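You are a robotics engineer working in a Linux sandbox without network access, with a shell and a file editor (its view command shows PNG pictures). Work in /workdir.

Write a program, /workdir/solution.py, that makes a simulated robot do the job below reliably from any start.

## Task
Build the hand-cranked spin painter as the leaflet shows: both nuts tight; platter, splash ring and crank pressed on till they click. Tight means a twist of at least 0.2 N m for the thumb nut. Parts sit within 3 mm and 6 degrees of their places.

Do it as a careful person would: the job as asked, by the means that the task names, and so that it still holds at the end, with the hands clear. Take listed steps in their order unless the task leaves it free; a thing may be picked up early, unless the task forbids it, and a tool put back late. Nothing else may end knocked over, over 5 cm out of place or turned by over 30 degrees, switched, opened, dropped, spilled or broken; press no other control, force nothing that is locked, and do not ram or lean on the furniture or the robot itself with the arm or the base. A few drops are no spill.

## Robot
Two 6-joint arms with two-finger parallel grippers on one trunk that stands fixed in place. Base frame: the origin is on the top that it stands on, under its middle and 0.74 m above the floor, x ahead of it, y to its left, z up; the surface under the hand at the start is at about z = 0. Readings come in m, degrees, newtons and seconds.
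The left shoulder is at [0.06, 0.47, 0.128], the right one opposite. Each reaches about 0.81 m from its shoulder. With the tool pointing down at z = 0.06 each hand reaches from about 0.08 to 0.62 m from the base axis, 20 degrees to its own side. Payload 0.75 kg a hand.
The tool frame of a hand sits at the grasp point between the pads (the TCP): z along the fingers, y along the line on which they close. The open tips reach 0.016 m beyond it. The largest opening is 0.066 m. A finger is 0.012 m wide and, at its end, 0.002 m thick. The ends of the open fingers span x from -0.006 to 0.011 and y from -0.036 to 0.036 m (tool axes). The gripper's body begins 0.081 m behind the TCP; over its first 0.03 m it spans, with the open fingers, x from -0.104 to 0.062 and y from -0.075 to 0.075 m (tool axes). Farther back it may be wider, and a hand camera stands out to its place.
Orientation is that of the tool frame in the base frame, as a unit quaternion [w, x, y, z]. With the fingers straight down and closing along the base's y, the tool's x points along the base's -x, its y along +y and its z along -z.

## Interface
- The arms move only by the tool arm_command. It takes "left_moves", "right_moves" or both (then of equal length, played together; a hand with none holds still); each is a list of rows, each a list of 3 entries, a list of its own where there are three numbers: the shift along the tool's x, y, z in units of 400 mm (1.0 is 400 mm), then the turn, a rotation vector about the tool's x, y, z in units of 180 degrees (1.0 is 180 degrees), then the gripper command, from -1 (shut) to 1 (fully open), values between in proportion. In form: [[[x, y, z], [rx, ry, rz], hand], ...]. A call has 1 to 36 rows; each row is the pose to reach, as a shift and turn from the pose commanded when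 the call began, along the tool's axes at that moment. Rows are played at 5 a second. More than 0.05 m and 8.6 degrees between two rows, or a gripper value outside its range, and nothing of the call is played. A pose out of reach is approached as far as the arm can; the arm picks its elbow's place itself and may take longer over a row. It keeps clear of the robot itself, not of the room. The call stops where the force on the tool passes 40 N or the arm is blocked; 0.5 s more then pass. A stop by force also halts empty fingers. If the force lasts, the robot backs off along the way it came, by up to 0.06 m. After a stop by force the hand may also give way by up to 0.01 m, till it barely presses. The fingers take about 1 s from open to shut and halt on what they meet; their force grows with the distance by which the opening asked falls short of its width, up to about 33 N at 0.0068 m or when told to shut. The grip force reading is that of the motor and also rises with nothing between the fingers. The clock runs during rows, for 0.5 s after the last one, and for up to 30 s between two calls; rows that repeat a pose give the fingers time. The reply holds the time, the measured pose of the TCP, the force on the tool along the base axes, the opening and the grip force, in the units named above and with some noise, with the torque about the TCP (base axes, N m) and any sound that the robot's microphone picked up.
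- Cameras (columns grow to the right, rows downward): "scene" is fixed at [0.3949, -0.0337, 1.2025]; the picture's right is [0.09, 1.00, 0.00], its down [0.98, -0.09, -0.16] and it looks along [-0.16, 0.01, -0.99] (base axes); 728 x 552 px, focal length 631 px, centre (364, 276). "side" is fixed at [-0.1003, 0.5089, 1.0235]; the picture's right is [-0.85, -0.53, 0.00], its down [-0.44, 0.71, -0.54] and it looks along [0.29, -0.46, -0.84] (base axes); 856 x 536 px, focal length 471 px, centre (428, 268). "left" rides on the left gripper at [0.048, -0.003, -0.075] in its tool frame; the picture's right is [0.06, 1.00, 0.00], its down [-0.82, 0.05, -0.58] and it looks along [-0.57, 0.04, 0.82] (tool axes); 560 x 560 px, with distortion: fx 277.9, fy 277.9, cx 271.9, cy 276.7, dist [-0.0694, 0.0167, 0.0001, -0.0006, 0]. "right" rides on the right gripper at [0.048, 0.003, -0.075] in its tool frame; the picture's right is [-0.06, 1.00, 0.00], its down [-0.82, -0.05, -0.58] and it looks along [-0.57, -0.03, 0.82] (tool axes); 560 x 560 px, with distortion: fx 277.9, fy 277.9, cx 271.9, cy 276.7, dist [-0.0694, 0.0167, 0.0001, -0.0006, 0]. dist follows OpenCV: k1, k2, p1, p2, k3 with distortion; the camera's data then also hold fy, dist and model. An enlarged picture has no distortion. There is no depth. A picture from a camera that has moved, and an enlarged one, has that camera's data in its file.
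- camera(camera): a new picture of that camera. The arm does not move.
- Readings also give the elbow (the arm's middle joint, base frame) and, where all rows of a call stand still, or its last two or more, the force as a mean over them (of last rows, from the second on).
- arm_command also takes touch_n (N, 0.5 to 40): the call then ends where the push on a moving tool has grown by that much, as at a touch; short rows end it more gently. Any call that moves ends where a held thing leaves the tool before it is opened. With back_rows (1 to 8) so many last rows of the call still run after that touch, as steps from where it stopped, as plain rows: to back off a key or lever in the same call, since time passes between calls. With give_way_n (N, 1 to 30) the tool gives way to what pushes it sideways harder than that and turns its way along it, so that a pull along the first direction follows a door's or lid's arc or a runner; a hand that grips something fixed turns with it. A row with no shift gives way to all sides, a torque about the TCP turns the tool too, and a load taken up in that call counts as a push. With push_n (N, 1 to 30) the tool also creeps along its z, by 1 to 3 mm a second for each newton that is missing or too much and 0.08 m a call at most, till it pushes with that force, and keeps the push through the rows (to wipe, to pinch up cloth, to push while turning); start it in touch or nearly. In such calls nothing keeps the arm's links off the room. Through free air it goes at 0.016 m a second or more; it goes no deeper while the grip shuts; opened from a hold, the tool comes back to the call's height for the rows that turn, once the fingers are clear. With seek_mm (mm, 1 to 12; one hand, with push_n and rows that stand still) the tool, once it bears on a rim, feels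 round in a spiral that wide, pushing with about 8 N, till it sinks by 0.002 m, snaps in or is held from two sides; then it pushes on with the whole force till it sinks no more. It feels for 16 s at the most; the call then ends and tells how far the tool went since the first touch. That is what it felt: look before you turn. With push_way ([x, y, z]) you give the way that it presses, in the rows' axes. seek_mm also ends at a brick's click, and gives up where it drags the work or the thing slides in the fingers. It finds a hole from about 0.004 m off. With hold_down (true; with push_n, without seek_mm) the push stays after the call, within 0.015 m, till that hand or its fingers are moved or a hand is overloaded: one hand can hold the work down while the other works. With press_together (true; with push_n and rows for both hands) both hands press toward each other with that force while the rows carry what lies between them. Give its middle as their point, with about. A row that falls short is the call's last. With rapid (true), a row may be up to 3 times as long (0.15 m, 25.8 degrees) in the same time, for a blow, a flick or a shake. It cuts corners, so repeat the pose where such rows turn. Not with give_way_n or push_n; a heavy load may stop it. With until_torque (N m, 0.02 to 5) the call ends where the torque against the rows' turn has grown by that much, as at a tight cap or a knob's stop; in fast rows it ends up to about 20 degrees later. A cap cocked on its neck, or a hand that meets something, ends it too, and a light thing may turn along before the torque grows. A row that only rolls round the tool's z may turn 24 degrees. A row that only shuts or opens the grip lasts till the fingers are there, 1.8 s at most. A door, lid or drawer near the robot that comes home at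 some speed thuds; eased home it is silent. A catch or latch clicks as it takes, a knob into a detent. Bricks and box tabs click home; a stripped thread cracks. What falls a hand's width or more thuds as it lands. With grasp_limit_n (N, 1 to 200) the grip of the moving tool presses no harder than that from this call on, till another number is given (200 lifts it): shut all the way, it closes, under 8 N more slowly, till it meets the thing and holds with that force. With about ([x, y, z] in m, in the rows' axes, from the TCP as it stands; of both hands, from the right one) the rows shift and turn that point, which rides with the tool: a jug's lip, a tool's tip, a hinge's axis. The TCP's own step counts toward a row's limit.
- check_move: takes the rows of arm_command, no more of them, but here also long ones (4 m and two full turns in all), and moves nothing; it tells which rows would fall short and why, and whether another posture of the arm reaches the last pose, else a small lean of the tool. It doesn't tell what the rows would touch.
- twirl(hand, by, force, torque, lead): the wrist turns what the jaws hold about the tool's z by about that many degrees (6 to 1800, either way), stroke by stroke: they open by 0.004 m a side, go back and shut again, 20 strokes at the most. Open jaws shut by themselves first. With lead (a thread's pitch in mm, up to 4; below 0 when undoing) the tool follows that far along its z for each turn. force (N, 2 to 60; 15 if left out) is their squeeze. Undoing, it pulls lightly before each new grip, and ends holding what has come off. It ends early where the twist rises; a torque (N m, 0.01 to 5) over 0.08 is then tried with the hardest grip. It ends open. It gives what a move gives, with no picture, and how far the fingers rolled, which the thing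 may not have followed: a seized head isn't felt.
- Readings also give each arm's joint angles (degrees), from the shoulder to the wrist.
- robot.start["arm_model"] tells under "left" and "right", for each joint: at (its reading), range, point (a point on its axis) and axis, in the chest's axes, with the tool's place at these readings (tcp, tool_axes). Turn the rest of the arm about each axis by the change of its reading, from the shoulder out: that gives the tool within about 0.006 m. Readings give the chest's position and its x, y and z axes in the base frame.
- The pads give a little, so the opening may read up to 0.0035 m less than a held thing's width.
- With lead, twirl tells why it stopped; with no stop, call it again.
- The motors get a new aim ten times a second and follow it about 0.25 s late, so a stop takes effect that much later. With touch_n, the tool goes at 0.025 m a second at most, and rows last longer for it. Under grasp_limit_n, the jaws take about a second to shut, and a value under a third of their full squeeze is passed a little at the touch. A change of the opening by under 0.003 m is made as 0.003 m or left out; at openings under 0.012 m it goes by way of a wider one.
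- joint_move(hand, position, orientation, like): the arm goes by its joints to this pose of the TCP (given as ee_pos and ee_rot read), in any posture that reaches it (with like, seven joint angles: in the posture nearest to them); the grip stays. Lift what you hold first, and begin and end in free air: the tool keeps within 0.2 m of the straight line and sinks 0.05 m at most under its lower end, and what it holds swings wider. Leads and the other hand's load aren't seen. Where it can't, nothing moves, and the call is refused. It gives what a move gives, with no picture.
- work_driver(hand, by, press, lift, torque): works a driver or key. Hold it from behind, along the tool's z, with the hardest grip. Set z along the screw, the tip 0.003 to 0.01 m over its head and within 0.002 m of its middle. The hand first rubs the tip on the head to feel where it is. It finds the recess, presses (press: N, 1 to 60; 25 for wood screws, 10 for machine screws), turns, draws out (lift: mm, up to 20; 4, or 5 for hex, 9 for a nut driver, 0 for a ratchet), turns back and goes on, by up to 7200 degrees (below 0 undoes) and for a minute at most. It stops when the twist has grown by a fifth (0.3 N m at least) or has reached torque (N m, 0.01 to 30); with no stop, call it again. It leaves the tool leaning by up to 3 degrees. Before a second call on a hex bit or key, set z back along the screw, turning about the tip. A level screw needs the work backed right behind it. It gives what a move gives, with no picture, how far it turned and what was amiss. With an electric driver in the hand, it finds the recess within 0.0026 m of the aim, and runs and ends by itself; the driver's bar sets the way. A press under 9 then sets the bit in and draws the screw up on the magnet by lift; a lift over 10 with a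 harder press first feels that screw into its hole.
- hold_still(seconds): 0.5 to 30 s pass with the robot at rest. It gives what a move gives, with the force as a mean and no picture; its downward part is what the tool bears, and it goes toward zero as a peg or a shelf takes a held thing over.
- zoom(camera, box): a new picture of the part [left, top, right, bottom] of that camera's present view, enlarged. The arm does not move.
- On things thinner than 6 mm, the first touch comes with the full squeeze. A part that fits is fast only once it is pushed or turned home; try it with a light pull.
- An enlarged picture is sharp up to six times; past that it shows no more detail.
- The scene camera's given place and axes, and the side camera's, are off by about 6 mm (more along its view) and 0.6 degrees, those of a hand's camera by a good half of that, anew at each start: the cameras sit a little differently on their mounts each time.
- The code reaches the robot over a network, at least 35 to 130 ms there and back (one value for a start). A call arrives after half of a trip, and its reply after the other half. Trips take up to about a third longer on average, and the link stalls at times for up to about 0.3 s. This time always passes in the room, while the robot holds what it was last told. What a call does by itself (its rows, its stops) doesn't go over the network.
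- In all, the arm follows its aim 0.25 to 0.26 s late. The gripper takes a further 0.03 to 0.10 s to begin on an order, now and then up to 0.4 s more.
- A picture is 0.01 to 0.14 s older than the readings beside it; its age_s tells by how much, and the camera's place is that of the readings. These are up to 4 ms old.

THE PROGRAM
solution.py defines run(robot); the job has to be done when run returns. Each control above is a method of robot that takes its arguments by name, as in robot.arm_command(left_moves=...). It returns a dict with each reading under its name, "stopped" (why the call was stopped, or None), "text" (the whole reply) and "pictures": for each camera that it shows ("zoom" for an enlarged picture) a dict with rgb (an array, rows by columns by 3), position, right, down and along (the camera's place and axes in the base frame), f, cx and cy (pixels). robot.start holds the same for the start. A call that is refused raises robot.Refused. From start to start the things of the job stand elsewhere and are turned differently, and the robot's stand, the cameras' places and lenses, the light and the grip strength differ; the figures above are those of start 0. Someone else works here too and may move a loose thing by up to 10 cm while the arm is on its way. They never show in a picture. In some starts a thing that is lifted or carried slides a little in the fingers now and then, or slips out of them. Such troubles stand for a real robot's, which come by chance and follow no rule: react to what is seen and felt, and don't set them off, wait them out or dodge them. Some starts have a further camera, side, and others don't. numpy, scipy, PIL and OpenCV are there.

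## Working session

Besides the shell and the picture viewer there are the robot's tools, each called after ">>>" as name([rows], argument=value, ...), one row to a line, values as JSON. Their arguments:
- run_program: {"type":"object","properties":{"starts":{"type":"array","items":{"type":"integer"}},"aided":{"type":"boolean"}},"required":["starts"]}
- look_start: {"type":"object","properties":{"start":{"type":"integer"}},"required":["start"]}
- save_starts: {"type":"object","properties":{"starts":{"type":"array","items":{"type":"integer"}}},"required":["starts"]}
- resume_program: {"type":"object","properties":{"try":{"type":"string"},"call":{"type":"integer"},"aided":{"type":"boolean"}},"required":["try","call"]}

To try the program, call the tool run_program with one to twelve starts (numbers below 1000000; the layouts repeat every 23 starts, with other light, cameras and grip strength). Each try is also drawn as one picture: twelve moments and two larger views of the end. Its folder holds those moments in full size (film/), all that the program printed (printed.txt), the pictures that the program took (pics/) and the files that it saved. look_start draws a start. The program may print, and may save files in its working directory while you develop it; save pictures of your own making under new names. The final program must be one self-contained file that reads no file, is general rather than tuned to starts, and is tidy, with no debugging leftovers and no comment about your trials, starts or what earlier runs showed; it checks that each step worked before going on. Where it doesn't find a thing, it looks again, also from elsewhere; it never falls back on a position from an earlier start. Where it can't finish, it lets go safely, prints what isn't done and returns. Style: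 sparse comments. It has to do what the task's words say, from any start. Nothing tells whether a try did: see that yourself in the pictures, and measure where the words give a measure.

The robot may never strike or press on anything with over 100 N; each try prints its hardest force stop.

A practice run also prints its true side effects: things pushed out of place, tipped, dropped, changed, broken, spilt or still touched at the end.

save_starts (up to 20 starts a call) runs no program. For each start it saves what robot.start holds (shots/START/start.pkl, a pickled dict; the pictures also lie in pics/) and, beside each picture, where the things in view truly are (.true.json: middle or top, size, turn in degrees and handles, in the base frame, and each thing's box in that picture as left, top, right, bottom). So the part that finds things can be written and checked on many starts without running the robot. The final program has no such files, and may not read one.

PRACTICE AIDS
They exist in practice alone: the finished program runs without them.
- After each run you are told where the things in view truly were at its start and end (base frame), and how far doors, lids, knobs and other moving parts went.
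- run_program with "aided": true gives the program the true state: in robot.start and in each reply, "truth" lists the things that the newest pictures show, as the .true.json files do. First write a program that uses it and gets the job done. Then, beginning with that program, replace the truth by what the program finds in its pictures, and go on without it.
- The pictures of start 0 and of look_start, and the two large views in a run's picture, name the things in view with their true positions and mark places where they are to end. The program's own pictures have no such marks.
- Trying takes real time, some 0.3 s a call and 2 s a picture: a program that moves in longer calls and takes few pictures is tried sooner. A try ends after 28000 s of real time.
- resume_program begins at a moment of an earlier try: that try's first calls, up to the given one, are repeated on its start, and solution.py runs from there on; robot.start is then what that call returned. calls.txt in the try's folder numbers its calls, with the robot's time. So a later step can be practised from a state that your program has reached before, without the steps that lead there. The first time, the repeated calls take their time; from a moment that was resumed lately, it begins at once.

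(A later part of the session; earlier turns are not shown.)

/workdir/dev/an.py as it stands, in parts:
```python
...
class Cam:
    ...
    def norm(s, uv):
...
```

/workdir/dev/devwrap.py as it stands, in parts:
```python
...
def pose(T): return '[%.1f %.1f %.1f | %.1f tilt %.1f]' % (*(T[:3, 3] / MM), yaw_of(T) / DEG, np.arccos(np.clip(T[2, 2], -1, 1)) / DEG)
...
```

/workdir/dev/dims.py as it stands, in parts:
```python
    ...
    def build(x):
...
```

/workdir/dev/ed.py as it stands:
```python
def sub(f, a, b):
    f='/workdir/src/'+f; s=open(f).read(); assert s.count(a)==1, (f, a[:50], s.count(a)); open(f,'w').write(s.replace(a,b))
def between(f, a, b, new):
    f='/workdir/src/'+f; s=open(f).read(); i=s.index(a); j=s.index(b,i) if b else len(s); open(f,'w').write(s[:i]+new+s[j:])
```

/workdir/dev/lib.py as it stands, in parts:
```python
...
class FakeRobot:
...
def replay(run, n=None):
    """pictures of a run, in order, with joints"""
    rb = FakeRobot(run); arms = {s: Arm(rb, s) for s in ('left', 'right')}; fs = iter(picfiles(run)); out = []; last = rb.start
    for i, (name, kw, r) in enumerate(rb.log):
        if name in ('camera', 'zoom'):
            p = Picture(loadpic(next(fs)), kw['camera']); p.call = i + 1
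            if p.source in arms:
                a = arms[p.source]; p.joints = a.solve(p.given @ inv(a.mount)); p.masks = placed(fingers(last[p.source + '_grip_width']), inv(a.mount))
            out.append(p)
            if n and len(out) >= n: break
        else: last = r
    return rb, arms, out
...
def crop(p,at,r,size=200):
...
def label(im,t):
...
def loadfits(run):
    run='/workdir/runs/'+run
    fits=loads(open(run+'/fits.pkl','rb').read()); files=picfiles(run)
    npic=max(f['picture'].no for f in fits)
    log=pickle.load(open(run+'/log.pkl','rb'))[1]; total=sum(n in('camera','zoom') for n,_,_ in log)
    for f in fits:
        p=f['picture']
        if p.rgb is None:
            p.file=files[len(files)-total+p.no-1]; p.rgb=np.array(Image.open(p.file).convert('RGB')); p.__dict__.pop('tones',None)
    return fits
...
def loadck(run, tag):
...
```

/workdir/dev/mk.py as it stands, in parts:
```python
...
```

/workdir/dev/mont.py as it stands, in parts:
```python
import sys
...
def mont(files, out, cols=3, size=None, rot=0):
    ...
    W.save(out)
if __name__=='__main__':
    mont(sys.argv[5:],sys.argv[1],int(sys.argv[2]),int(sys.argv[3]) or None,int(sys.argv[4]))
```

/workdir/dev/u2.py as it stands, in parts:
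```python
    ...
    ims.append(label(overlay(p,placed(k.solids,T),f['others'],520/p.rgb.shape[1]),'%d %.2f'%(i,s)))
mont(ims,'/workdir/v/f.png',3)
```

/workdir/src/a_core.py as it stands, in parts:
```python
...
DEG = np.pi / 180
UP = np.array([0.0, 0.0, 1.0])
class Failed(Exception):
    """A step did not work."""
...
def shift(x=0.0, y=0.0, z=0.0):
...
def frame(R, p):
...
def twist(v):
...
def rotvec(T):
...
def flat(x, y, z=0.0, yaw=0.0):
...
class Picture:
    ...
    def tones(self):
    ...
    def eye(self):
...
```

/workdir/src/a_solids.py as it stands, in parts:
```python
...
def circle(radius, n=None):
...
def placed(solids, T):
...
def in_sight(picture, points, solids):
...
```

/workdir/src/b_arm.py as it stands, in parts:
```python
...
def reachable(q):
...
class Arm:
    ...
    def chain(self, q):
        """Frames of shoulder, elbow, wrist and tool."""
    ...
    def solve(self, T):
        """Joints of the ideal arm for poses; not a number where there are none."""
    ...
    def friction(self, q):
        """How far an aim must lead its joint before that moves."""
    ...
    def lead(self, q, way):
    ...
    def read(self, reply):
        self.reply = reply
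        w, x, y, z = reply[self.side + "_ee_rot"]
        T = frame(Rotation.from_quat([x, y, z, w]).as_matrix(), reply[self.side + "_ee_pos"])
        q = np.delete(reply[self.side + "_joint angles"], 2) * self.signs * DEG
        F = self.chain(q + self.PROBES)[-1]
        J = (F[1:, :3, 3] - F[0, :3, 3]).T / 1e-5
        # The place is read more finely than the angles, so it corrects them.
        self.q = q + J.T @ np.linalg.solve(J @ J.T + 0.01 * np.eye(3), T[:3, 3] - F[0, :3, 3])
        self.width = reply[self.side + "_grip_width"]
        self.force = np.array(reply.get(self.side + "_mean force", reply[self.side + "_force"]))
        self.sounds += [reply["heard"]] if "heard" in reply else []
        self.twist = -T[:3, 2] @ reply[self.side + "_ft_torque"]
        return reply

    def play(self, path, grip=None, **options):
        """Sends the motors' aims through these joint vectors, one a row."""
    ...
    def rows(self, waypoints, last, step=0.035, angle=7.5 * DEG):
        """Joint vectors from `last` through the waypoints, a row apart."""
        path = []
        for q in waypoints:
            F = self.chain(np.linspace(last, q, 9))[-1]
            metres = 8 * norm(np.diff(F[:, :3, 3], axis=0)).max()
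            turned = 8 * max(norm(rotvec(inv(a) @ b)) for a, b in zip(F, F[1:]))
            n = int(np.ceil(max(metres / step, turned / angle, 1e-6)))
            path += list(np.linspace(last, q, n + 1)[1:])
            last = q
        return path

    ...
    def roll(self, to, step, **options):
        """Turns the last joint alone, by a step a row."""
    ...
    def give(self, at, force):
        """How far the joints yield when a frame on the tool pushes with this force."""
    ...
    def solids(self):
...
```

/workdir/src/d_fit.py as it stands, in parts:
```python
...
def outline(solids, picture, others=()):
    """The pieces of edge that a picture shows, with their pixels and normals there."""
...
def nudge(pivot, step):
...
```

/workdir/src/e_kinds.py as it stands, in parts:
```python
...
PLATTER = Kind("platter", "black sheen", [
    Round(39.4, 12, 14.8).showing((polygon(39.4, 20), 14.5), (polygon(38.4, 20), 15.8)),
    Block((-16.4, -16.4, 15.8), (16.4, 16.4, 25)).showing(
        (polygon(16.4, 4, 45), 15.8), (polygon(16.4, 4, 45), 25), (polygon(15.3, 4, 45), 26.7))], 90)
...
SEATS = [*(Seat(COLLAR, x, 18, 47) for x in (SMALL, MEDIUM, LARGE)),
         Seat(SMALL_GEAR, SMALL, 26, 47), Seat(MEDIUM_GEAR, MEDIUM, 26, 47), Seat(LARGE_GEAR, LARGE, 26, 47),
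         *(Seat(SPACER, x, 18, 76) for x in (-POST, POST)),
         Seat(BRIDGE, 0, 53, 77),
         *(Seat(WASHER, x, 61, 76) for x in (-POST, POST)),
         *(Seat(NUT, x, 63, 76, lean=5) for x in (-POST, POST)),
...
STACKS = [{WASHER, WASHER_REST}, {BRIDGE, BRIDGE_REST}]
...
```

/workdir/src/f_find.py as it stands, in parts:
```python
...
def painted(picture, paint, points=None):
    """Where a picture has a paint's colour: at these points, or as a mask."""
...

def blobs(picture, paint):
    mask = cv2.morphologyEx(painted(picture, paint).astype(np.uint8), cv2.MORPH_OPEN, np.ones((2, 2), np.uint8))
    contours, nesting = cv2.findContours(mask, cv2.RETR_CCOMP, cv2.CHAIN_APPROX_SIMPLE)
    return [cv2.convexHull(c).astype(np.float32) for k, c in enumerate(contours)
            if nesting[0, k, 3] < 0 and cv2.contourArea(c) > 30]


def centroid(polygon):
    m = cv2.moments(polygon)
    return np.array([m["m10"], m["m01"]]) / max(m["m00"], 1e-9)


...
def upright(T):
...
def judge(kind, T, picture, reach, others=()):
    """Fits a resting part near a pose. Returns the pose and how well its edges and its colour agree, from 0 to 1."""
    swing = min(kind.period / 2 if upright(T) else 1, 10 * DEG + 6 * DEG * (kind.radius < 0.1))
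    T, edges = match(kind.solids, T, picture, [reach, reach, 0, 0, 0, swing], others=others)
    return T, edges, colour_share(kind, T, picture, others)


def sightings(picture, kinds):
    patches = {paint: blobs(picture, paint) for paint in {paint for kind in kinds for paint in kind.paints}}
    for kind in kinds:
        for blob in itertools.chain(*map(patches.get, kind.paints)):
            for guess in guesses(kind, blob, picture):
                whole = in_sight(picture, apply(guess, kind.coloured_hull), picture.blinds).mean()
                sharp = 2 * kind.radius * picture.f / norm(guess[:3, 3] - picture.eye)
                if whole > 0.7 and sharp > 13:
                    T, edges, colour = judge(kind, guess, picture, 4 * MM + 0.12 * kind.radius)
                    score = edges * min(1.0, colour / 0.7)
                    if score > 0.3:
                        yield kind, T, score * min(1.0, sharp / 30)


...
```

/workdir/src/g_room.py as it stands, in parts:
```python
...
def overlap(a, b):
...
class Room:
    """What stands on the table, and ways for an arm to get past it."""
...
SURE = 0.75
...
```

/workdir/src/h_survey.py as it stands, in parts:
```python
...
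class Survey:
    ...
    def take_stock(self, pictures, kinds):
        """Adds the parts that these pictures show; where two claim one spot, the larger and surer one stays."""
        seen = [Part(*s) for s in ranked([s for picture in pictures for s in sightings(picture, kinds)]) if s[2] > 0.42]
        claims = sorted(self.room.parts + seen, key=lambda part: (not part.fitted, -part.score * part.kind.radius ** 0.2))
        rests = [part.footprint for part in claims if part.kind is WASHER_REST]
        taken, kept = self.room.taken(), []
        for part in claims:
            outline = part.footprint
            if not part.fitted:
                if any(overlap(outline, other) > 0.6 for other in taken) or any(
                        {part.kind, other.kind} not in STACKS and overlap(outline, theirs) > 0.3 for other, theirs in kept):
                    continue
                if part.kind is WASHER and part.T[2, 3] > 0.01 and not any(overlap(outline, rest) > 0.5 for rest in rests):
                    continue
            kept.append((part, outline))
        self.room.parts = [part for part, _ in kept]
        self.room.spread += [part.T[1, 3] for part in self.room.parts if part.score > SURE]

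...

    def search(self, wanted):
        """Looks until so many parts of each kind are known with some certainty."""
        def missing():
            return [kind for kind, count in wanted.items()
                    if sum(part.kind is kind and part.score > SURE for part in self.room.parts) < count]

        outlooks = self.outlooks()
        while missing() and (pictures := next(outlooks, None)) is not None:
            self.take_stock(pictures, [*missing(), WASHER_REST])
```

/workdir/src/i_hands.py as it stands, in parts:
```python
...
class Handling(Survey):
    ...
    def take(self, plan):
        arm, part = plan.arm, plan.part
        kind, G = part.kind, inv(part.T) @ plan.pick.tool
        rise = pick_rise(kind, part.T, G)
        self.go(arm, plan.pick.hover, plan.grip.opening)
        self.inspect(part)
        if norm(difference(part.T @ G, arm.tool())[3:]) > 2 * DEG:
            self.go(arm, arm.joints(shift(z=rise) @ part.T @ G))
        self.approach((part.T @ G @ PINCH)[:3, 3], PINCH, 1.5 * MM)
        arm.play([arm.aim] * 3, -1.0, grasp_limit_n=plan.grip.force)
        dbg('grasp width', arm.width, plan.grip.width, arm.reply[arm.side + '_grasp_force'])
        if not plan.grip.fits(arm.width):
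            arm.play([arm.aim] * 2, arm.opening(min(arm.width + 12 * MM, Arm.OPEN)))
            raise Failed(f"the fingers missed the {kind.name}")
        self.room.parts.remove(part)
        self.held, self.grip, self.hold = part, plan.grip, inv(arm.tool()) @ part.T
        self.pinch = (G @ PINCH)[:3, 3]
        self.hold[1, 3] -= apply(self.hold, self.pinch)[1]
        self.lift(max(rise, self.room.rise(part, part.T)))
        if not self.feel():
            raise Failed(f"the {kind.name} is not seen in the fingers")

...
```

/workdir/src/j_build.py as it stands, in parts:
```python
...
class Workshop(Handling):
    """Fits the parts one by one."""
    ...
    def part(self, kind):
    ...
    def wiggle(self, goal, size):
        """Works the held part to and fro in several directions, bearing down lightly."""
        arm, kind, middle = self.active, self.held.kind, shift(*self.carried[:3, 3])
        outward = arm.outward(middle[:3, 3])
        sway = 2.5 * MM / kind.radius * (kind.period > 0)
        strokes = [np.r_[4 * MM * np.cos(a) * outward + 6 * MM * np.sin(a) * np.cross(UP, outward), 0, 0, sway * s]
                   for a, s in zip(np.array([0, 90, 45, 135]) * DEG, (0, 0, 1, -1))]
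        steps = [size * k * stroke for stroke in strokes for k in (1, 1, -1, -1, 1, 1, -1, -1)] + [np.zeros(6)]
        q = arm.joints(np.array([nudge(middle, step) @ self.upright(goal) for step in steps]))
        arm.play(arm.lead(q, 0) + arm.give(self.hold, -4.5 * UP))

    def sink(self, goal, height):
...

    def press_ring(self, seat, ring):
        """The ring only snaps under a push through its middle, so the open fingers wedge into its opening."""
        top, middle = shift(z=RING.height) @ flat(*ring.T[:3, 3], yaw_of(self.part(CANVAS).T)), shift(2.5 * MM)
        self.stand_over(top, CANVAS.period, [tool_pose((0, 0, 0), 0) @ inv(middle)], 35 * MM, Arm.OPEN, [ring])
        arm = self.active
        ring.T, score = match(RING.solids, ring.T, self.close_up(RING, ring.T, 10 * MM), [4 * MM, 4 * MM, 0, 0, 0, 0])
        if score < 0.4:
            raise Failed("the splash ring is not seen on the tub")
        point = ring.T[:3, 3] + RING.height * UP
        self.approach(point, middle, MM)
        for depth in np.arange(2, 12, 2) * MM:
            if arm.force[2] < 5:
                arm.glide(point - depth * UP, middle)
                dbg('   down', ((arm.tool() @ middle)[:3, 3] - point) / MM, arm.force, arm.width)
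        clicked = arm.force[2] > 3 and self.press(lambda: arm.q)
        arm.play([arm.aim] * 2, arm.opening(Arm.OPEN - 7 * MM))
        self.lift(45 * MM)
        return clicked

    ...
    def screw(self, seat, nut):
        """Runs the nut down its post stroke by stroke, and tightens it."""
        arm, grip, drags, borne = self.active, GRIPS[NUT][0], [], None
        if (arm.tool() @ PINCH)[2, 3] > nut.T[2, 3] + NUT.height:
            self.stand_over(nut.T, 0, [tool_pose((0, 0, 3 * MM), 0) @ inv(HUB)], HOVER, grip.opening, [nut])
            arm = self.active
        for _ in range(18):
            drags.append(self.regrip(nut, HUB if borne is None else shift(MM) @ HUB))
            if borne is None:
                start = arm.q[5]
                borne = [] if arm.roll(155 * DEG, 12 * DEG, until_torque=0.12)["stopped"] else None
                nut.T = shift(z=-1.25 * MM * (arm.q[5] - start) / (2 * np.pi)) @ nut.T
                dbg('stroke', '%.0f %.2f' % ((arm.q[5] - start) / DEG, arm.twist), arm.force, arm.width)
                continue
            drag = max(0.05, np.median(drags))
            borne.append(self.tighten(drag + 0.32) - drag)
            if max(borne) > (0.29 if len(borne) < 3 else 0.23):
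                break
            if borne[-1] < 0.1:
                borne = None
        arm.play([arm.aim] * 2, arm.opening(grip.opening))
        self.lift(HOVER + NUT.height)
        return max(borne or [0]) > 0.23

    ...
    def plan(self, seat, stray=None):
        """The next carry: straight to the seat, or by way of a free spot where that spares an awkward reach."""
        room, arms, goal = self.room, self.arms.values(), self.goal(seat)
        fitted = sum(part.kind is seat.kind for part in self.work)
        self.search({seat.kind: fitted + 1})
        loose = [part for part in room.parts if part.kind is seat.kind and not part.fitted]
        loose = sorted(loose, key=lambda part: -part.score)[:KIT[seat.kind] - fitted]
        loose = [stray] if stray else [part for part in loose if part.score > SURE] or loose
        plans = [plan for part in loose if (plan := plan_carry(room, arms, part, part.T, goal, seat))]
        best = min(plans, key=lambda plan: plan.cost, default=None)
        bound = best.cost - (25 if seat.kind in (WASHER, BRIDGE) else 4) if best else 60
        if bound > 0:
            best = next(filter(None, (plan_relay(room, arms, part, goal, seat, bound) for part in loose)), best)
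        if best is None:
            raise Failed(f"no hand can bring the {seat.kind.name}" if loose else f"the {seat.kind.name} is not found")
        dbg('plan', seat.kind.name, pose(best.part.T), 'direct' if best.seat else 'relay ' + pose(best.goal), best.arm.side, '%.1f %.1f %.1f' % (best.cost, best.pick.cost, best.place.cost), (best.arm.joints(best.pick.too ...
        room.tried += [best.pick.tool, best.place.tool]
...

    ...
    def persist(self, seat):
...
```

```bash
cd /workdir/dev; cat > fuzz.py <<'E'
"""fuzz.py run ck seed [rate]: runs the building code on a kinematic stand-in, with random troubles, to shake out exceptions"""
import sys
exec(open('/workdir/dev/lib.py').read())
run, ck, seed = sys.argv[1], sys.argv[2], int(sys.argv[3]); RATE = float(sys.argv[4]) if len(sys.argv) > 4 else 0.01
rng = np.random.default_rng(seed); VERB = os.environ.get('V')
def dbg(*a):
    if VERB or str(a[0]).startswith('TROUBLE'): print(*a)
class Mock:
    class Refused(Exception): pass
    def __init__(s): s.n = 0; s.start = FakeRobot('/workdir/runs/' + run).start
    def bind(s, ws):
        s.ws = ws; s.aim = {k: a.aim.copy() for k, a in ws.arms.items()}; s.q = {k: a.q.copy() for k, a in ws.arms.items()}; s.w = {k: 0.066 for k in ws.arms}; s.want = 0.02
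    def reply(s, **more):
        r = dict(stopped=None, time=0, text='')
        for k, a in s.ws.arms.items():
            T = a.chain(s.q[k])[-1]; fn = sys._getframe(); names = []
            while fn: names.append(fn.f_code.co_name); fn = fn.f_back
            r.update({k + '_ee_pos': T[:3, 3], k + '_ee_rot': np.roll(Rotation.from_matrix(T[:3, :3]).as_quat(), 1), k + '_joint angles': np.insert(s.q[k] * a.signs / DEG, 2, 0),
                      k + '_grip_width': s.w[k], k + '_force': [0, 0, 12.0 * (rng.random() < (0.5 if 'press_ring' == names[4] else RATE * 3))], k + '_grasp_force': 30, k + '_ft_torque': [0, 0, 0.45 * ('tighten' in names) * (rng.random() < 0.7)]})
        if 'press' in names and rng.random() < 0.25: r['heard'] = 'click'
        r.update(more); return r
    def arm_command(s, left_moves=None, right_moves=None, **o):
        s.n += 1; k = 'left' if left_moves else 'right'; a = s.ws.arms[k]; rows = left_moves or right_moves; assert 1 <= len(rows) <= 36
        Ds = [twist([*np.array(r[0]) * 0.4, *np.array(r[1]) * np.pi]) for r in rows]
        for A, B in zip([np.eye(4)] + Ds, Ds):
            d = inv(A) @ B; rv = rotvec(d); roll = norm(rv[:2]) < 1e-3 and norm(d[:3, 3]) < 1e-4
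            if norm(d[:3, 3]) > 0.05 or norm(rv) > (24 if roll else 8.6) * DEG: print('ROW TOO LONG', norm(d[:3, 3]), norm(rv) / DEG, [f.name for f in traceback.extract_stack()[-5:-1]]); raise s.Refused('row')
        T0 = a.chain(s.aim[k])[-1]
        for D in Ds:
            s.aim[k] = a.solve(T0 @ D); pull = s.aim[k] - a.lead(s.q[k], 0); b = a.friction(s.q[k]); s.q[k] = s.q[k] + pull - pull.clip(-b, b)
        g = (rows[-1][2] + 1) * 0.033
        if g > 1e-4: s.w[k] = g
        elif s.w[k] > s.want: s.w[k] = s.want - 0.001
        if g < 1e-4 and rng.random() < RATE / 5: s.w[k] = 0.0
        stop = ('until_torque' in o and rng.random() < 0.3) or rng.random() < RATE / 10
        if stop: s.aim[k] = s.q[k].copy()
        return s.reply(stopped='torque' if stop else None)
    def joint_move(s, hand, position, orientation):
        a = s.ws.arms[hand]; s.aim[hand] = a.solve(frame(Rotation.from_quat(np.roll(orientation, -1)).as_matrix(), position)); return s.reply()
    def pic(s, camera):
        s.n += 1
        if camera in s.ws.arms: a = s.ws.arms[camera]; T = a.chain(s.q[camera])[-1] @ a.mount
        else: T = s.ws.fixed[camera].given
        return dict(rgb=np.zeros((560, 560, 3), np.uint8), f=278., cx=280., cy=280., right=T[:3, 0], down=T[:3, 1], along=T[:3, 2], position=T[:3, 3])
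    def camera(s, camera): return dict(pictures={camera: s.pic(camera)})
    def zoom(s, camera, box): return dict(pictures={'zoom': s.pic(camera)})
_R = rb = Mock(); ws = loadck(run, ck); rb.bind(ws); ws.calibration.add = lambda p: None
fresh = Workshop(rb); fresh.__dict__.update(ws.__dict__); ws = fresh; rb.ws = ws
for k, v in vars(Room(ws.arms.values())).items(): ws.room.__dict__.setdefault(k, v)
homes = [(p.kind, p.T.copy()) for p in ws.room.parts]
def match(solids, T, picture, spread, pivot=None, others=()):
    outline(placed(solids, T), picture, others)
    return nudge(shift(*T[:3, 3]), np.array(spread) * 0.05 * rng.normal(size=6)) @ T, 0.2 if rng.random() < RATE else 0.8
def search(solids, T, *a): return T, 0.5, None
def colour_share(*a): return 0.9
def sightings(picture, kinds):
    for kind in kinds:
        for k, T in [h for h in homes if h[0] is kind]: yield k, T.copy(), 0.8
_take = Workshop.take
def take(self, plan): rb.want = plan.grip.width; return _take(self, plan)
Workshop.take = take
t = time.time()
if hasattr(ws, 'build') and os.environ.get('B'): ws.build()
else:
  for k, seat in enumerate(SEATS):
    if k < int(ck): continue
    n = rb.n
    try: ws.persist(seat)
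    except Failed as e: print('GAVE UP', k, e); break
    print('seat', k, rb.n - n, round(time.time() - t), flush=True)
E
(timeout 560 python fuzz.py 039_start2 0 1 0.0 > /tmp/f1.txt 2>&1 &  timeout 560 python fuzz.py 039_start3 0 2 0.04 > /tmp/f2.txt 2>&1; wait); tail -40 /tmp/f1.txt | cut -c1-200; tail -60 /tmp/f2.txt | cut -c1-200
```

```text
seat 0 38 1
seat 1 37 3
seat 2 37 4
seat 3 37 5
seat 4 36 5
seat 5 38 6
seat 6 68 8
seat 7 46 9
seat 8 46 10
seat 9 32 12
seat 10 34 13
seat 11 62 15
seat 12 104 18
seat 13 36 19
TROUBLE the platter is not found
platter: the platter is not found
TROUBLE the platter is not found
platter: the platter is not found
TROUBLE the platter is not found
platter: the platter is not found
TROUBLE the platter is not found
platter: the platter is not found
GAVE UP 14 the platter could not be fitted
TROUBLE the hand met something on its way down
axle collar: the hand met something on its way down
TROUBLE the hand met something on its way down
axle collar: the hand met something on its way down
seat 0 98 4
TROUBLE the hand met something on its way down
axle collar: the hand met something on its way down
TROUBLE the hand met something on its way down
axle collar: the hand met something on its way down
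seat 1 74 10
seat 2 44 10
TROUBLE the hand met something on its way down
small gear: the hand met something on its way down
TROUBLE the hand met something on its way down
small gear: the hand met something on its way down
TROUBLE the hand met something on its way down
small gear: the hand met something on its way down
TROUBLE the hand met something on its way down
small gear: the hand met something on its way down
GAVE UP 3 the small gear could not be fitted
```

```bash
cd /workdir; for s in 2 3; do grep -E '^ 15[0-9] [a-z ]+ \[' runs/039_start$s/dbg.txt | cut -c1-100; done; head -30 runs/039_start2/dbg.txt | cut -c1-150
```

```text
 156 splash tub [78.9 193.9 0.0 | 0.0 tilt 0.0] 1.53
 156 bridge rest [413.2 16.6 0.0 | 90.1 tilt 0.0] 1.36
 156 splash ring [407.5 302.2 0.0 | 0.0 tilt 0.0] 1.47
 156 bridge plate [145.1 -75.3 0.0 | 87.4 tilt 0.0] 1.18
 156 base [299.0 20.6 0.0 | -88.7 tilt 0.0] 1.11
 156 small blank canvas [535.0 373.1 0.0 | 41.4 tilt 0.0] 1.39
 156 thumb nut [217.2 272.0 0.0 | 9.6 tilt 0.0] 1.36
 156 large gear [396.0 -223.2 0.0 | -0.1 tilt 0.0] 1.02
 156 medium gear [343.4 -345.1 0.0 | 5.3 tilt 0.0] 1.1
 156 long spacer [523.1 -245.7 0.0 | 0.0 tilt 0.0] 1.24
 156 long spacer [309.5 -225.4 0.0 | 0.0 tilt 0.0] 1.23
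 156 washer [481.0 -55.9 13.0 | 0.0 tilt 0.0] 1.19
 156 thumb nut [479.3 47.4 0.0 | -7.1 tilt 0.0] 1.16
 156 axle collar [237.6 -376.2 0.0 | 0.0 tilt 0.0] 1.22
 156 washer [469.7 -106.5 13.0 | 0.0 tilt 0.0] 1.14
 156 axle collar [210.8 -303.8 0.0 | 0.0 tilt 0.0] 0.99
 156 axle collar [512.8 -329.0 0.0 | 0.0 tilt 0.0] 0.98
 156 small gear [415.0 -431.2 0.0 | 0.7 tilt 0.0] 0.87
 156 washer rest [474.7 -81.5 0.0 | 77.2 tilt 0.0] 0.71
 156 crank [654.0 -250.7 12.0 | -6.6 tilt 90.0] 0.61
 156 plan axle collar [512.8 -329.0 0.0 | 0.0 tilt 0.0] direct right 1.8 0.4 1.3 [17. 26. 94.  2. 51
 159 bridge plate [410.0 17.0 12.0 | -94.6 tilt 0.0] 1.45
 159 splash tub [245.9 230.3 0.0 | 0.0 tilt 0.0] 1.47
 159 splash ring [407.3 303.7 0.0 | 0.0 tilt 0.0] 1.45
 159 base [282.2 -21.9 0.0 | -85.7 tilt 0.0] 1.18
 159 small blank canvas [394.8 426.8 0.0 | 11.9 tilt 0.0] 1.43
 159 platter [274.5 452.2 0.0 | 56.4 tilt 0.0] 1.37
 159 thumb nut [151.4 101.7 0.0 | 2.4 tilt 0.0] 1.53
 159 crank [592.0 -287.3 12.0 | -64.1 tilt 90.0] 1.06
 159 washer [499.0 -96.6 13.0 | 0.0 tilt 0.0] 1.38
 159 washer [489.0 -147.6 13.0 | 0.0 tilt 0.0] 1.38
 159 large gear [460.0 -245.0 0.0 | 5.4 tilt 0.0] 0.99
 159 axle collar [91.9 -29.5 0.0 | 0.0 tilt 0.0] 1.35
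 159 long spacer [340.9 -253.0 0.0 | 0.0 tilt 0.0] 1.3
 159 long spacer [247.6 -272.4 0.0 | 0.0 tilt 0.0] 1.29
 159 medium gear [199.4 -428.6 0.0 | -3.6 tilt 0.0] 1.02
 159 washer rest [493.0 -121.8 0.0 | 79.0 tilt 0.0] 0.8
 159 thumb nut [568.8 353.7 0.0 | 3.0 tilt 0.0] 0.96
 159 axle collar [419.4 -422.9 0.0 | 0.0 tilt 0.0] 0.96
 159 small gear [312.3 -323.5 0.0 | 10.5 tilt 0.0] 0.85
 159 crank [580.3 -290.2 12.0 | -42.6 tilt 90.0] 0.58
 159 axle collar [44.3 -275.0 0.0 | 0.0 tilt 0.0] 0.64
 159 plan axle collar [419.4 -422.9 0.0 | 0.0 tilt 0.0] direct right 0.1 0.0 0.1 [  8.  14. 114.  -1
  19       fit 0 find_leaflet pic 1 (-1.91 6.85 0.00 | 0.00 0.00 -0.38) 0.84
 156 splash tub [78.9 193.9 0.0 | 0.0 tilt 0.0] 1.53
 156 bridge rest [413.2 16.6 0.0 | 90.1 tilt 0.0] 1.36
 156 splash ring [407.5 302.2 0.0 | 0.0 tilt 0.0] 1.47
 156 bridge plate [145.1 -75.3 0.0 | 87.4 tilt 0.0] 1.18
 156 base [299.0 20.6 0.0 | -88.7 tilt 0.0] 1.11
 156 small blank canvas [535.0 373.1 0.0 | 41.4 tilt 0.0] 1.39
 156 thumb nut [217.2 272.0 0.0 | 9.6 tilt 0.0] 1.36
 156 large gear [396.0 -223.2 0.0 | -0.1 tilt 0.0] 1.02
 156 medium gear [343.4 -345.1 0.0 | 5.3 tilt 0.0] 1.1
 156 long spacer [523.1 -245.7 0.0 | 0.0 tilt 0.0] 1.24
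 156 long spacer [309.5 -225.4 0.0 | 0.0 tilt 0.0] 1.23
 156 washer [481.0 -55.9 13.0 | 0.0 tilt 0.0] 1.19
 156 thumb nut [479.3 47.4 0.0 | -7.1 tilt 0.0] 1.16
 156 axle collar [237.6 -376.2 0.0 | 0.0 tilt 0.0] 1.22
 156 washer [469.7 -106.5 13.0 | 0.0 tilt 0.0] 1.14
 156 axle collar [210.8 -303.8 0.0 | 0.0 tilt 0.0] 0.99
 156 axle collar [512.8 -329.0 0.0 | 0.0 tilt 0.0] 0.98
 156 small gear [415.0 -431.2 0.0 | 0.7 tilt 0.0] 0.87
 156 washer rest [474.7 -81.5 0.0 | 77.2 tilt 0.0] 0.71
 156 crank [654.0 -250.7 12.0 | -6.6 tilt 90.0] 0.61
 156 ==== seat 0 axle collar real 309 clock 174.4
 156 plan axle collar [512.8 -329.0 0.0 | 0.0 tilt 0.0] direct right 1.8 0.4 1.3 [17. 26. 94.  2. 51.  6.] [66. 51. 45.  2. 76.  8.]
 158       fit 1 track pic 88 (-0.22 0.09 0.00 | 0.00 0.00 -0.06) 0.69
 159       fit 2 sight pic 89 (-0.08 0.40 0.00 | 0.00 0.00 0.00) 0.72
 159 sight (-0.08 0.40 0.00 | 0.00 0.00 0.00) 0.72
 161       fit 3 inspect pic 90 (-0.89 -0.20 0.00 | 0.00 0.00 0.00) 0.86
 161 inspect axle collar [511.9 -329.2 0.0 | 0.0 tilt 0.0] 0.86 1.00
 162    approach [ 1.54  1.55 17.22] [-4.4 -2.7  0.9]
 163    approach [1.22 2.31 9.87] [ 0.4 -0.1  2.1]
```

```bash
cd /workdir/dev; cat > y1.py <<'E'
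exec(open('/workdir/dev/lib.py').read())
def pictures_of(run, tag='0', upto=None):
    ws = loadck(run, tag); R='/workdir/runs/'+run
    rb, arms, pics = replay(R, upto)
    last = rb.start; byc = {p.call: p for p in pics}
    for i, (name, kw, r) in enumerate(rb.log):
        if name not in ('camera', 'zoom'):
            for a in ws.arms.values(): a.read(r)
        elif i + 1 in byc:
            p = byc[i + 1]; p.T = ws.calibration.pose(p); p.table = ws.tones.get(p.source)
            if p.source not in arms: p.masks = placed([s for a in ws.arms.values() for s in a.solids()], inv(p.T))
    return ws, pics
if __name__ == '__main__':
    ws, pics = pictures_of('039_start2', upto=87)
    T = flat(0.206, 0.494, 0, -1 * DEG); ims = []
    for p in pics:
        if in_sight(p, T[None, :3, 3].copy(), [])[0]:
            U, e, c = judge(PLATTER, T, p, 0.008)
            s = [(round(x[2], 2)) for x in sightings(p, [PLATTER]) if norm(x[1][:2, 3] - T[:2, 3]) < 0.03]
            ims.append(label(crop(p, T[:3, 3], 0.08), '%d %s %.2f %.2f %s' % (p.call, p.source, e, c, s)))
    mont(ims, '/workdir/v/f.png', 6)
E
python y1.py
```

```text
(no output)
```

View /workdir/v/f.png

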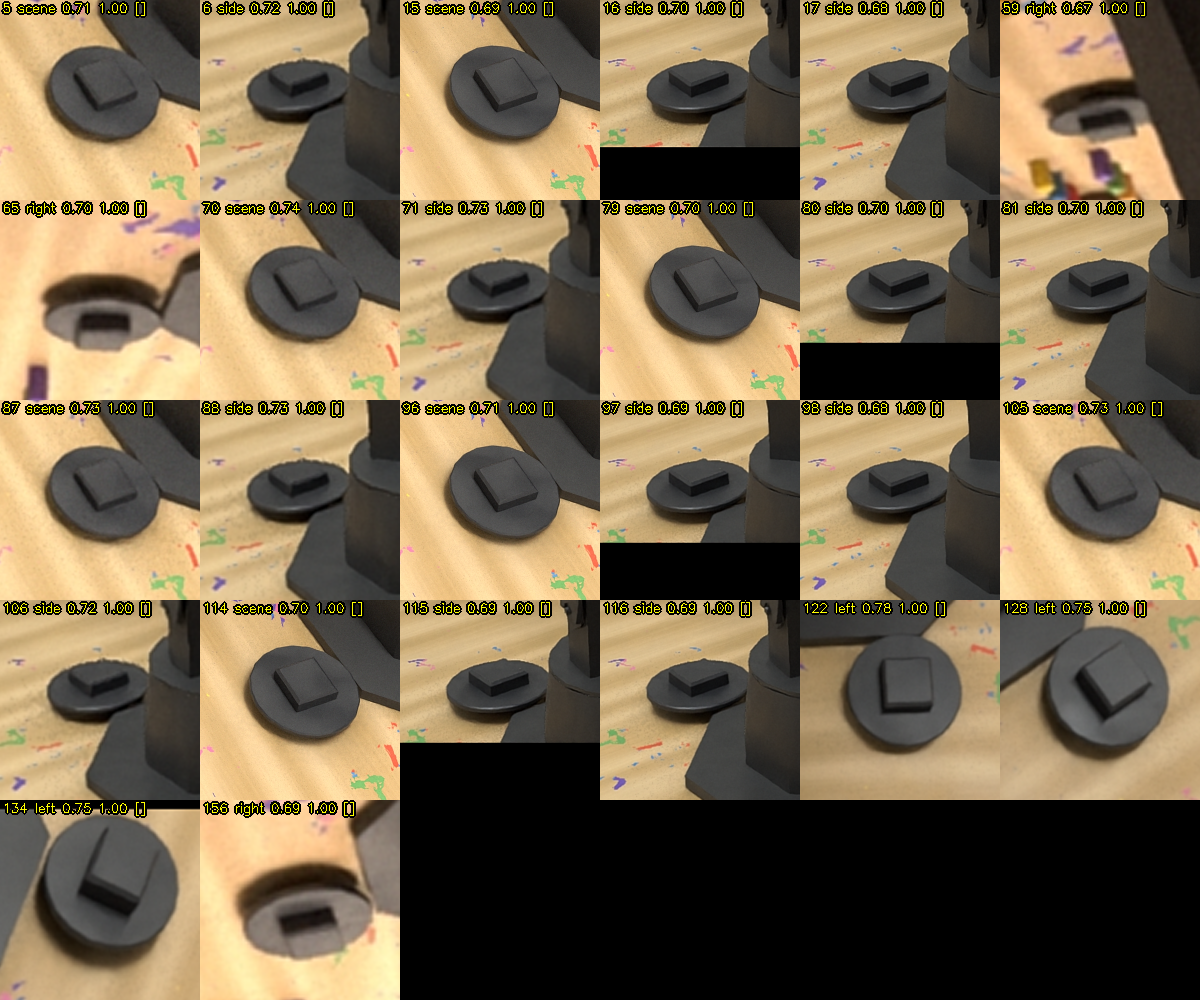

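```bash
cd /workdir/dev; python - <<'E'
from ed import *
between('f_find.py', 'def blobs(picture, paint):', 'def centroid', '''def patches(mask, least):
    contours, nesting = cv2.findContours(mask.astype(np.uint8), cv2.RETR_CCOMP, cv2.CHAIN_APPROX_SIMPLE)
    return [c for k, c in enumerate(contours) if nesting[0, k, 3] < 0 and cv2.contourArea(c) > least]


def blobs(picture, paint):
    """Outlines of the patches of a paint, and of the lumps into which they part at their necks."""
    mask = cv2.morphologyEx(painted(picture, paint).astype(np.uint8), cv2.MORPH_OPEN, np.ones((2, 2), np.uint8))
    wholes = patches(mask, 30)
    depth = cv2.distanceTransform(cv2.fillPoly(mask, wholes, 1), cv2.DIST_L2, 5)
    found = [cv2.convexHull(c).astype(np.float32) for c in wholes]
    for neck in (2, 4, 8, 14, 24, 40):
        lumps = patches(depth > neck, neck)
        for whole in wholes:
            own = [c for c in lumps if cv2.pointPolygonTest(whole, c[0, 0].tolist(), False) >= 0]
            if len(own) > 1:
                found += [cv2.convexHull(np.float32(c + circle(neck, 12)).reshape(-1, 2)) for c in own]
        wholes = lumps
    return found


''')
sub('f_find.py', """    patches = {paint: blobs(picture, paint) for paint in {paint for kind in kinds for paint in kind.paints}}
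""", """    found = {paint: blobs(picture, paint) for paint in {paint for kind in kinds for paint in kind.paints}}
""")
sub('f_find.py', "map(patches.get, kind.paints)", "map(found.get, kind.paints)")
sub('h_survey.py', '''    def search(self, wanted):''', '''    def search(self, wanted, sure=SURE):''')
sub('h_survey.py', "part.kind is kind and part.score > SURE for", "part.kind is kind and part.score > sure for")
sub('j_build.py', "self.search({seat.kind: fitted + 1})", "self.search({seat.kind: fitted + 1}, 0.55)")
E
cat > y2.py <<'E'
exec(open('/workdir/dev/y1.py').read().split("if __name__")[0])
run=sys.argv[1]
ws, pics = pictures_of(run, upto=36)
print(len(pics))
ws.room.parts=[]; t=time.time(); ws.take_stock(pics, KINDS); print(time.time()-t)
for p in ws.room.parts: print(p.kind.name, pose(p.T), round(p.score,2))
E
python y2.py 039_start2 > /tmp/a.txt & python y2.py 039_start3 > /tmp/b.txt; wait; paste /tmp/a.txt /tmp/b.txt | column -t -s $'\t'
```

```text
bash: column: command not found
```

```bash
paste /tmp/a.txt /tmp/b.txt | expand -t 62
```

```text
36                                                            36
45.15965819358826                                             52.98750686645508
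splash tub [78.9 193.9 0.0 | 0.0 tilt 0.0] 1.53               bridge plate [410.0 17.0 12.0 | -94.6 tilt 0.0] 1.46
bridge rest [413.2 16.6 0.0 | 90.1 tilt 0.0] 1.36             splash tub [245.9 230.3 0.0 | 0.0 tilt 0.0] 1.49
splash ring [407.5 302.2 0.0 | 0.0 tilt 0.0] 1.47             base [282.2 -21.9 0.0 | -85.7 tilt 0.0] 1.2
bridge plate [145.1 -75.3 0.0 | 87.4 tilt 0.0] 1.18           splash ring [407.3 303.7 0.0 | 0.0 tilt 0.0] 1.46
base [299.0 20.7 0.0 | -88.7 tilt 0.0] 1.15                   platter [274.0 452.5 0.0 | 57.0 tilt 0.0] 1.42
small blank canvas [535.0 373.1 0.0 | 41.4 tilt 0.0] 1.39     small blank canvas [394.8 426.8 0.0 | 11.9 tilt 0.0] 1.43
large gear [396.0 -223.2 0.0 | -0.1 tilt 0.0] 1.04            thumb nut [151.4 101.7 0.0 | 2.4 tilt 0.0] 1.52
thumb nut [217.2 272.0 0.0 | 9.6 tilt 0.0] 1.36               crank [592.0 -287.3 12.0 | -64.1 tilt 90.0] 1.06
medium gear [343.4 -345.1 0.0 | 5.3 tilt 0.0] 1.1             washer [499.0 -96.6 13.0 | 0.0 tilt 0.0] 1.38
long spacer [523.1 -245.7 0.0 | 0.0 tilt 0.0] 1.35            washer [489.0 -147.6 13.0 | 0.0 tilt 0.0] 1.38
washer [481.0 -56.0 13.0 | 0.0 tilt 0.0] 1.3                  large gear [460.0 -245.0 0.0 | 5.4 tilt 0.0] 0.99
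thumb nut [479.4 47.6 0.0 | 1.2 tilt 0.0] 1.25                axle collar [92.0 -29.4 0.0 | 0.0 tilt 0.0] 1.34
platter [205.5 491.7 0.0 | 69.7 tilt 0.0] 0.96                long spacer [340.9 -253.0 0.0 | 0.0 tilt 0.0] 1.3
washer [469.7 -106.5 13.0 | 0.0 tilt 0.0] 1.22                long spacer [247.6 -272.4 0.0 | 0.0 tilt 0.0] 1.29
long spacer [309.5 -225.4 0.0 | 0.0 tilt 0.0] 1.23            medium gear [199.4 -428.6 0.0 | -3.6 tilt 0.0] 1.02
axle collar [237.5 -376.2 0.0 | 0.0 tilt 0.0] 1.23            thumb nut [568.8 353.6 0.0 | 4.4 tilt 0.0] 1.18
axle collar [512.8 -329.0 0.0 | 0.0 tilt 0.0] 1.09            washer rest [493.0 -121.8 0.0 | 79.0 tilt 0.0] 0.81
small gear [414.9 -431.3 0.0 | 0.4 tilt 0.0] 0.92             axle collar [419.4 -422.9 0.0 | 0.0 tilt 0.0] 0.96
axle collar [210.8 -303.8 0.0 | 0.0 tilt 0.0] 0.99            small gear [312.3 -323.5 0.0 | 10.5 tilt 0.0] 0.85
washer rest [474.7 -81.5 0.0 | 77.2 tilt 0.0] 0.72            crank [579.8 -288.2 12.0 | -35.4 tilt 90.0] 0.67
crank [654.0 -250.7 12.0 | -6.6 tilt 90.0] 0.61               platter [19.1 -35.1 0.0 | 88.2 tilt 0.0] 0.5
                                                              axle collar [44.4 -274.9 0.0 | 0.0 tilt 0.0] 0.64
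```

```bash
cd /workdir/dev; python - <<'E'
from ed import *
sub('f_find.py', """    swing = min(kind.period / 2 if upright(T) else 1, 10 * DEG + 6 * DEG * (kind.radius < 0.1))
""", """    swing = kind.period / 2 if upright(T) and kind.period < 2 else (10 if kind.radius > 0.1 else 16) * DEG
""")
sub('h_survey.py', """                        {part.kind, other.kind} not in STACKS and overlap(outline, theirs) > 0.3 for other, theirs in kept):""",
"""                        overlap(outline, theirs) > (0.05 if part.kind is other.kind else 0.3)
                        for other, theirs in kept if {part.kind, other.kind} not in STACKS):""")
E
python y2.py 039_start2 > /tmp/a.txt & python y2.py 039_start3 > /tmp/b.txt; wait; paste /tmp/a.txt /tmp/b.txt | expand -t 62 | grep -E '^[0-9]|platter|crank|canvas'
(timeout 500 python fuzz.py 039_start3 0 1 0.0 > /tmp/f1.txt 2>&1 &  timeout 500 python fuzz.py 039_start3 0 2 0.012 > /tmp/f2.txt 2>&1; wait); tail -12 /tmp/f1.txt | cut -c1-200; grep -v '^[a-z ]*: ' /tmp/f2.txt | tail -60  | cut -c1-200
```

```text
36                                                            36
40.86965751647949                                             44.612374782562256
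base [299.0 20.7 0.0 | -88.7 tilt 0.0] 1.15                   platter [274.0 452.5 0.0 | 57.5 tilt 0.0] 1.44
small blank canvas [534.9 373.1 0.0 | 41.4 tilt 0.0] 1.39     small blank canvas [394.8 426.8 0.0 | 11.9 tilt 0.0] 1.43
platter [205.5 491.5 0.0 | -5.3 tilt 0.0] 1.17                thumb nut [151.4 101.7 0.0 | 2.4 tilt 0.0] 1.52
large gear [396.0 -223.2 0.0 | -0.1 tilt 0.0] 1.04            crank [592.0 -287.3 12.0 | -64.1 tilt 90.0] 1.06
crank [654.0 -250.7 12.0 | -6.6 tilt 90.0] 0.61               
seat 6 66 5
seat 7 46 6
seat 8 73 6
seat 9 32 7
seat 10 32 8
seat 11 82 9
seat 12 83 11
seat 13 36 11
seat 14 34 12
seat 15 33 13
seat 16 56 14
seat 17 62 24
TROUBLE the hand met something on its way down
seat 0 50 1
TROUBLE the hand met something on its way down
seat 1 63 3
TROUBLE the axle collar has left the fingers
seat 2 52 4
TROUBLE the hand met something on its way down
ROW TOO LONG 0.00874280596825788 13.20955238590349 ['bring', 'sink', 'wiggle', 'play']
TROUBLE row
seat 3 86 5
TROUBLE the hand met something on its way down
seat 4 65 7
seat 5 46 8
seat 6 67 9
seat 7 47 9
TROUBLE the hand met something on its way down
TROUBLE the hand met something on its way down
seat 8 78 11
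TROUBLE the hand met something on its way down
TROUBLE the hand met something on its way down
seat 9 59 13
TROUBLE the washer has left the fingers
seat 10 45 15
seat 11 67 16
TROUBLE the hand met something on its way down
TROUBLE the hand met something on its way down
seat 12 129 20
seat 13 36 21
seat 14 35 21
TROUBLE the hand met something on its way down
seat 15 56 23
TROUBLE the hand met something on its way down
TROUBLE the hand met something on its way down
TROUBLE the splash ring is not fast
TROUBLE there is no clear way for the arm
GAVE UP 16 the splash ring could not be fitted
```

```bash
cd /workdir/dev; python - <<'E'
from ed import *
sub('j_build.py', "        arm.play(arm.lead(q, 0) + arm.give(self.hold, -4.5 * UP))\n", "        arm.play(arm.rows(arm.lead(q, 0) + arm.give(self.hold, -4.5 * UP), arm.aim))\n")
sub('b_arm.py', """        path = []
        for q in waypoints:
""", """        if not reachable(waypoints):
            raise Failed("a pose is out of reach")
        path = []
        for q in waypoints:
""")
s=open('fuzz.py').read()
s=s.replace("    if VERB or str(a[0]).startswith('TROUBLE'): print(*a)", "    if VERB or str(a[0]).startswith('TROUBLE'): print(*a, [f.name for f in traceback.extract_tb(a[1].__traceback__)][1:] if str(a[0]).startswith('TROUBLE') else '')")
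s=s.replace("RATE * 3","RATE").replace("t = time.time()\n","t = time.time(); ws.ATTEMPTS = 9\n")
open('fuzz.py','w').write(s)
E
for s in 2 3 4 5 6 7; do echo "timeout 200 python fuzz.py 039_start3 0 $s 0.03 > /tmp/f$s.txt 2>&1"; done | xargs -P2 -I{} sh -c '{}'; cat /tmp/f[2-7].txt | grep -v '^[a-z ]*: \|^seat' | sort | uniq -c | cut -c1-200
```

```text
      1 TROUBLE a pose is out of reach ['fit', 'bring', 'take', 'take', 'go']
      1 TROUBLE the arm did not get where it was sent ['fit', 'bring', 'take', 'take', 'go']
      2 TROUBLE the axle collar has left the fingers ['fit', 'bring', 'enter', 'feel']
      1 TROUBLE the axle collar has left the fingers ['fit', 'bring', 'sink', 'feel']
      1 TROUBLE the bridge plate has left the fingers ['fit', 'bring', 'enter', 'carry', 'feel']
      1 TROUBLE the crank has left the fingers ['fit', 'bring', 'enter', 'feel']
      1 TROUBLE the fingers missed the splash tub ['fit', 'bring', 'take', 'take']
      1 TROUBLE the fingers missed the thumb nut ['fit', 'screw', 'regrip']
     13 TROUBLE the hand met something on its way down ['fit', 'bring', 'enter', 'approach']
      2 TROUBLE the hand met something on its way down ['fit', 'bring', 'set_down', 'approach']
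     25 TROUBLE the hand met something on its way down ['fit', 'bring', 'take', 'take', 'approach']
      1 TROUBLE the hand met something on its way down ['fit', 'press_ring', 'approach']
      3 TROUBLE the hand met something on its way down ['fit', 'screw', 'regrip', 'approach']
      2 TROUBLE the hand met something on its way down ['regroup', 'free_hand', 'set_down', 'approach']
      1 TROUBLE the large gear was not where it had been seen ['fit', 'bring', 'take', 'take', 'inspect']
      1 TROUBLE the long spacer has left the fingers ['fit', 'bring', 'enter', 'feel']
      1 TROUBLE the long spacer has left the fingers ['fit', 'bring', 'set_down', 'carry', 'feel']
      1 TROUBLE the long spacer is not on its seat ['fit']
      1 TROUBLE the medium gear has left the fingers ['fit', 'bring', 'sink', 'feel']
      1 TROUBLE the place of the axle collar is not seen ['fit', 'bring', 'sight']
      1 TROUBLE the place of the long spacer is not seen ['fit', 'bring', 'sight']
      1 TROUBLE the place of the medium gear is not seen ['fit', 'bring', 'sight']
      1 TROUBLE the place of the platter is not seen ['fit', 'bring', 'sight']
      1 TROUBLE the place of the splash ring is not seen ['fit', 'bring', 'sight']
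      1 TROUBLE the place of the splash tub is not seen ['fit', 'bring', 'sight']
      1 TROUBLE the place of the thumb nut is not seen ['fit', 'bring', 'sight']
      1 TROUBLE the platter has left the fingers ['fit', 'bring', 'enter', 'feel']
      1 TROUBLE the small gear has left the fingers ['fit', 'bring', 'sink', 'feel']
      1 TROUBLE the small gear is not on its seat ['fit']
      2 TROUBLE the splash tub was not where it had been seen ['fit', 'bring', 'take', 'take', 'inspect']
      4 TROUBLE the thumb nut is not seen on its post ['fit', 'screw', 'regrip']
      4 TROUBLE the thumb nut was not where it had been seen ['fit', 'bring', 'take', 'take', 'inspect']
      1 TROUBLE the washer was not where it had been seen ['fit', 'bring', 'take', 'take', 'inspect']
```

```bash
cd /workdir/dev; python mk.py; python names.py
```

```text
undefined set()
attrs set()
unused {'persistent_id', 'inverted', 'run', 'persistent_load'}
```

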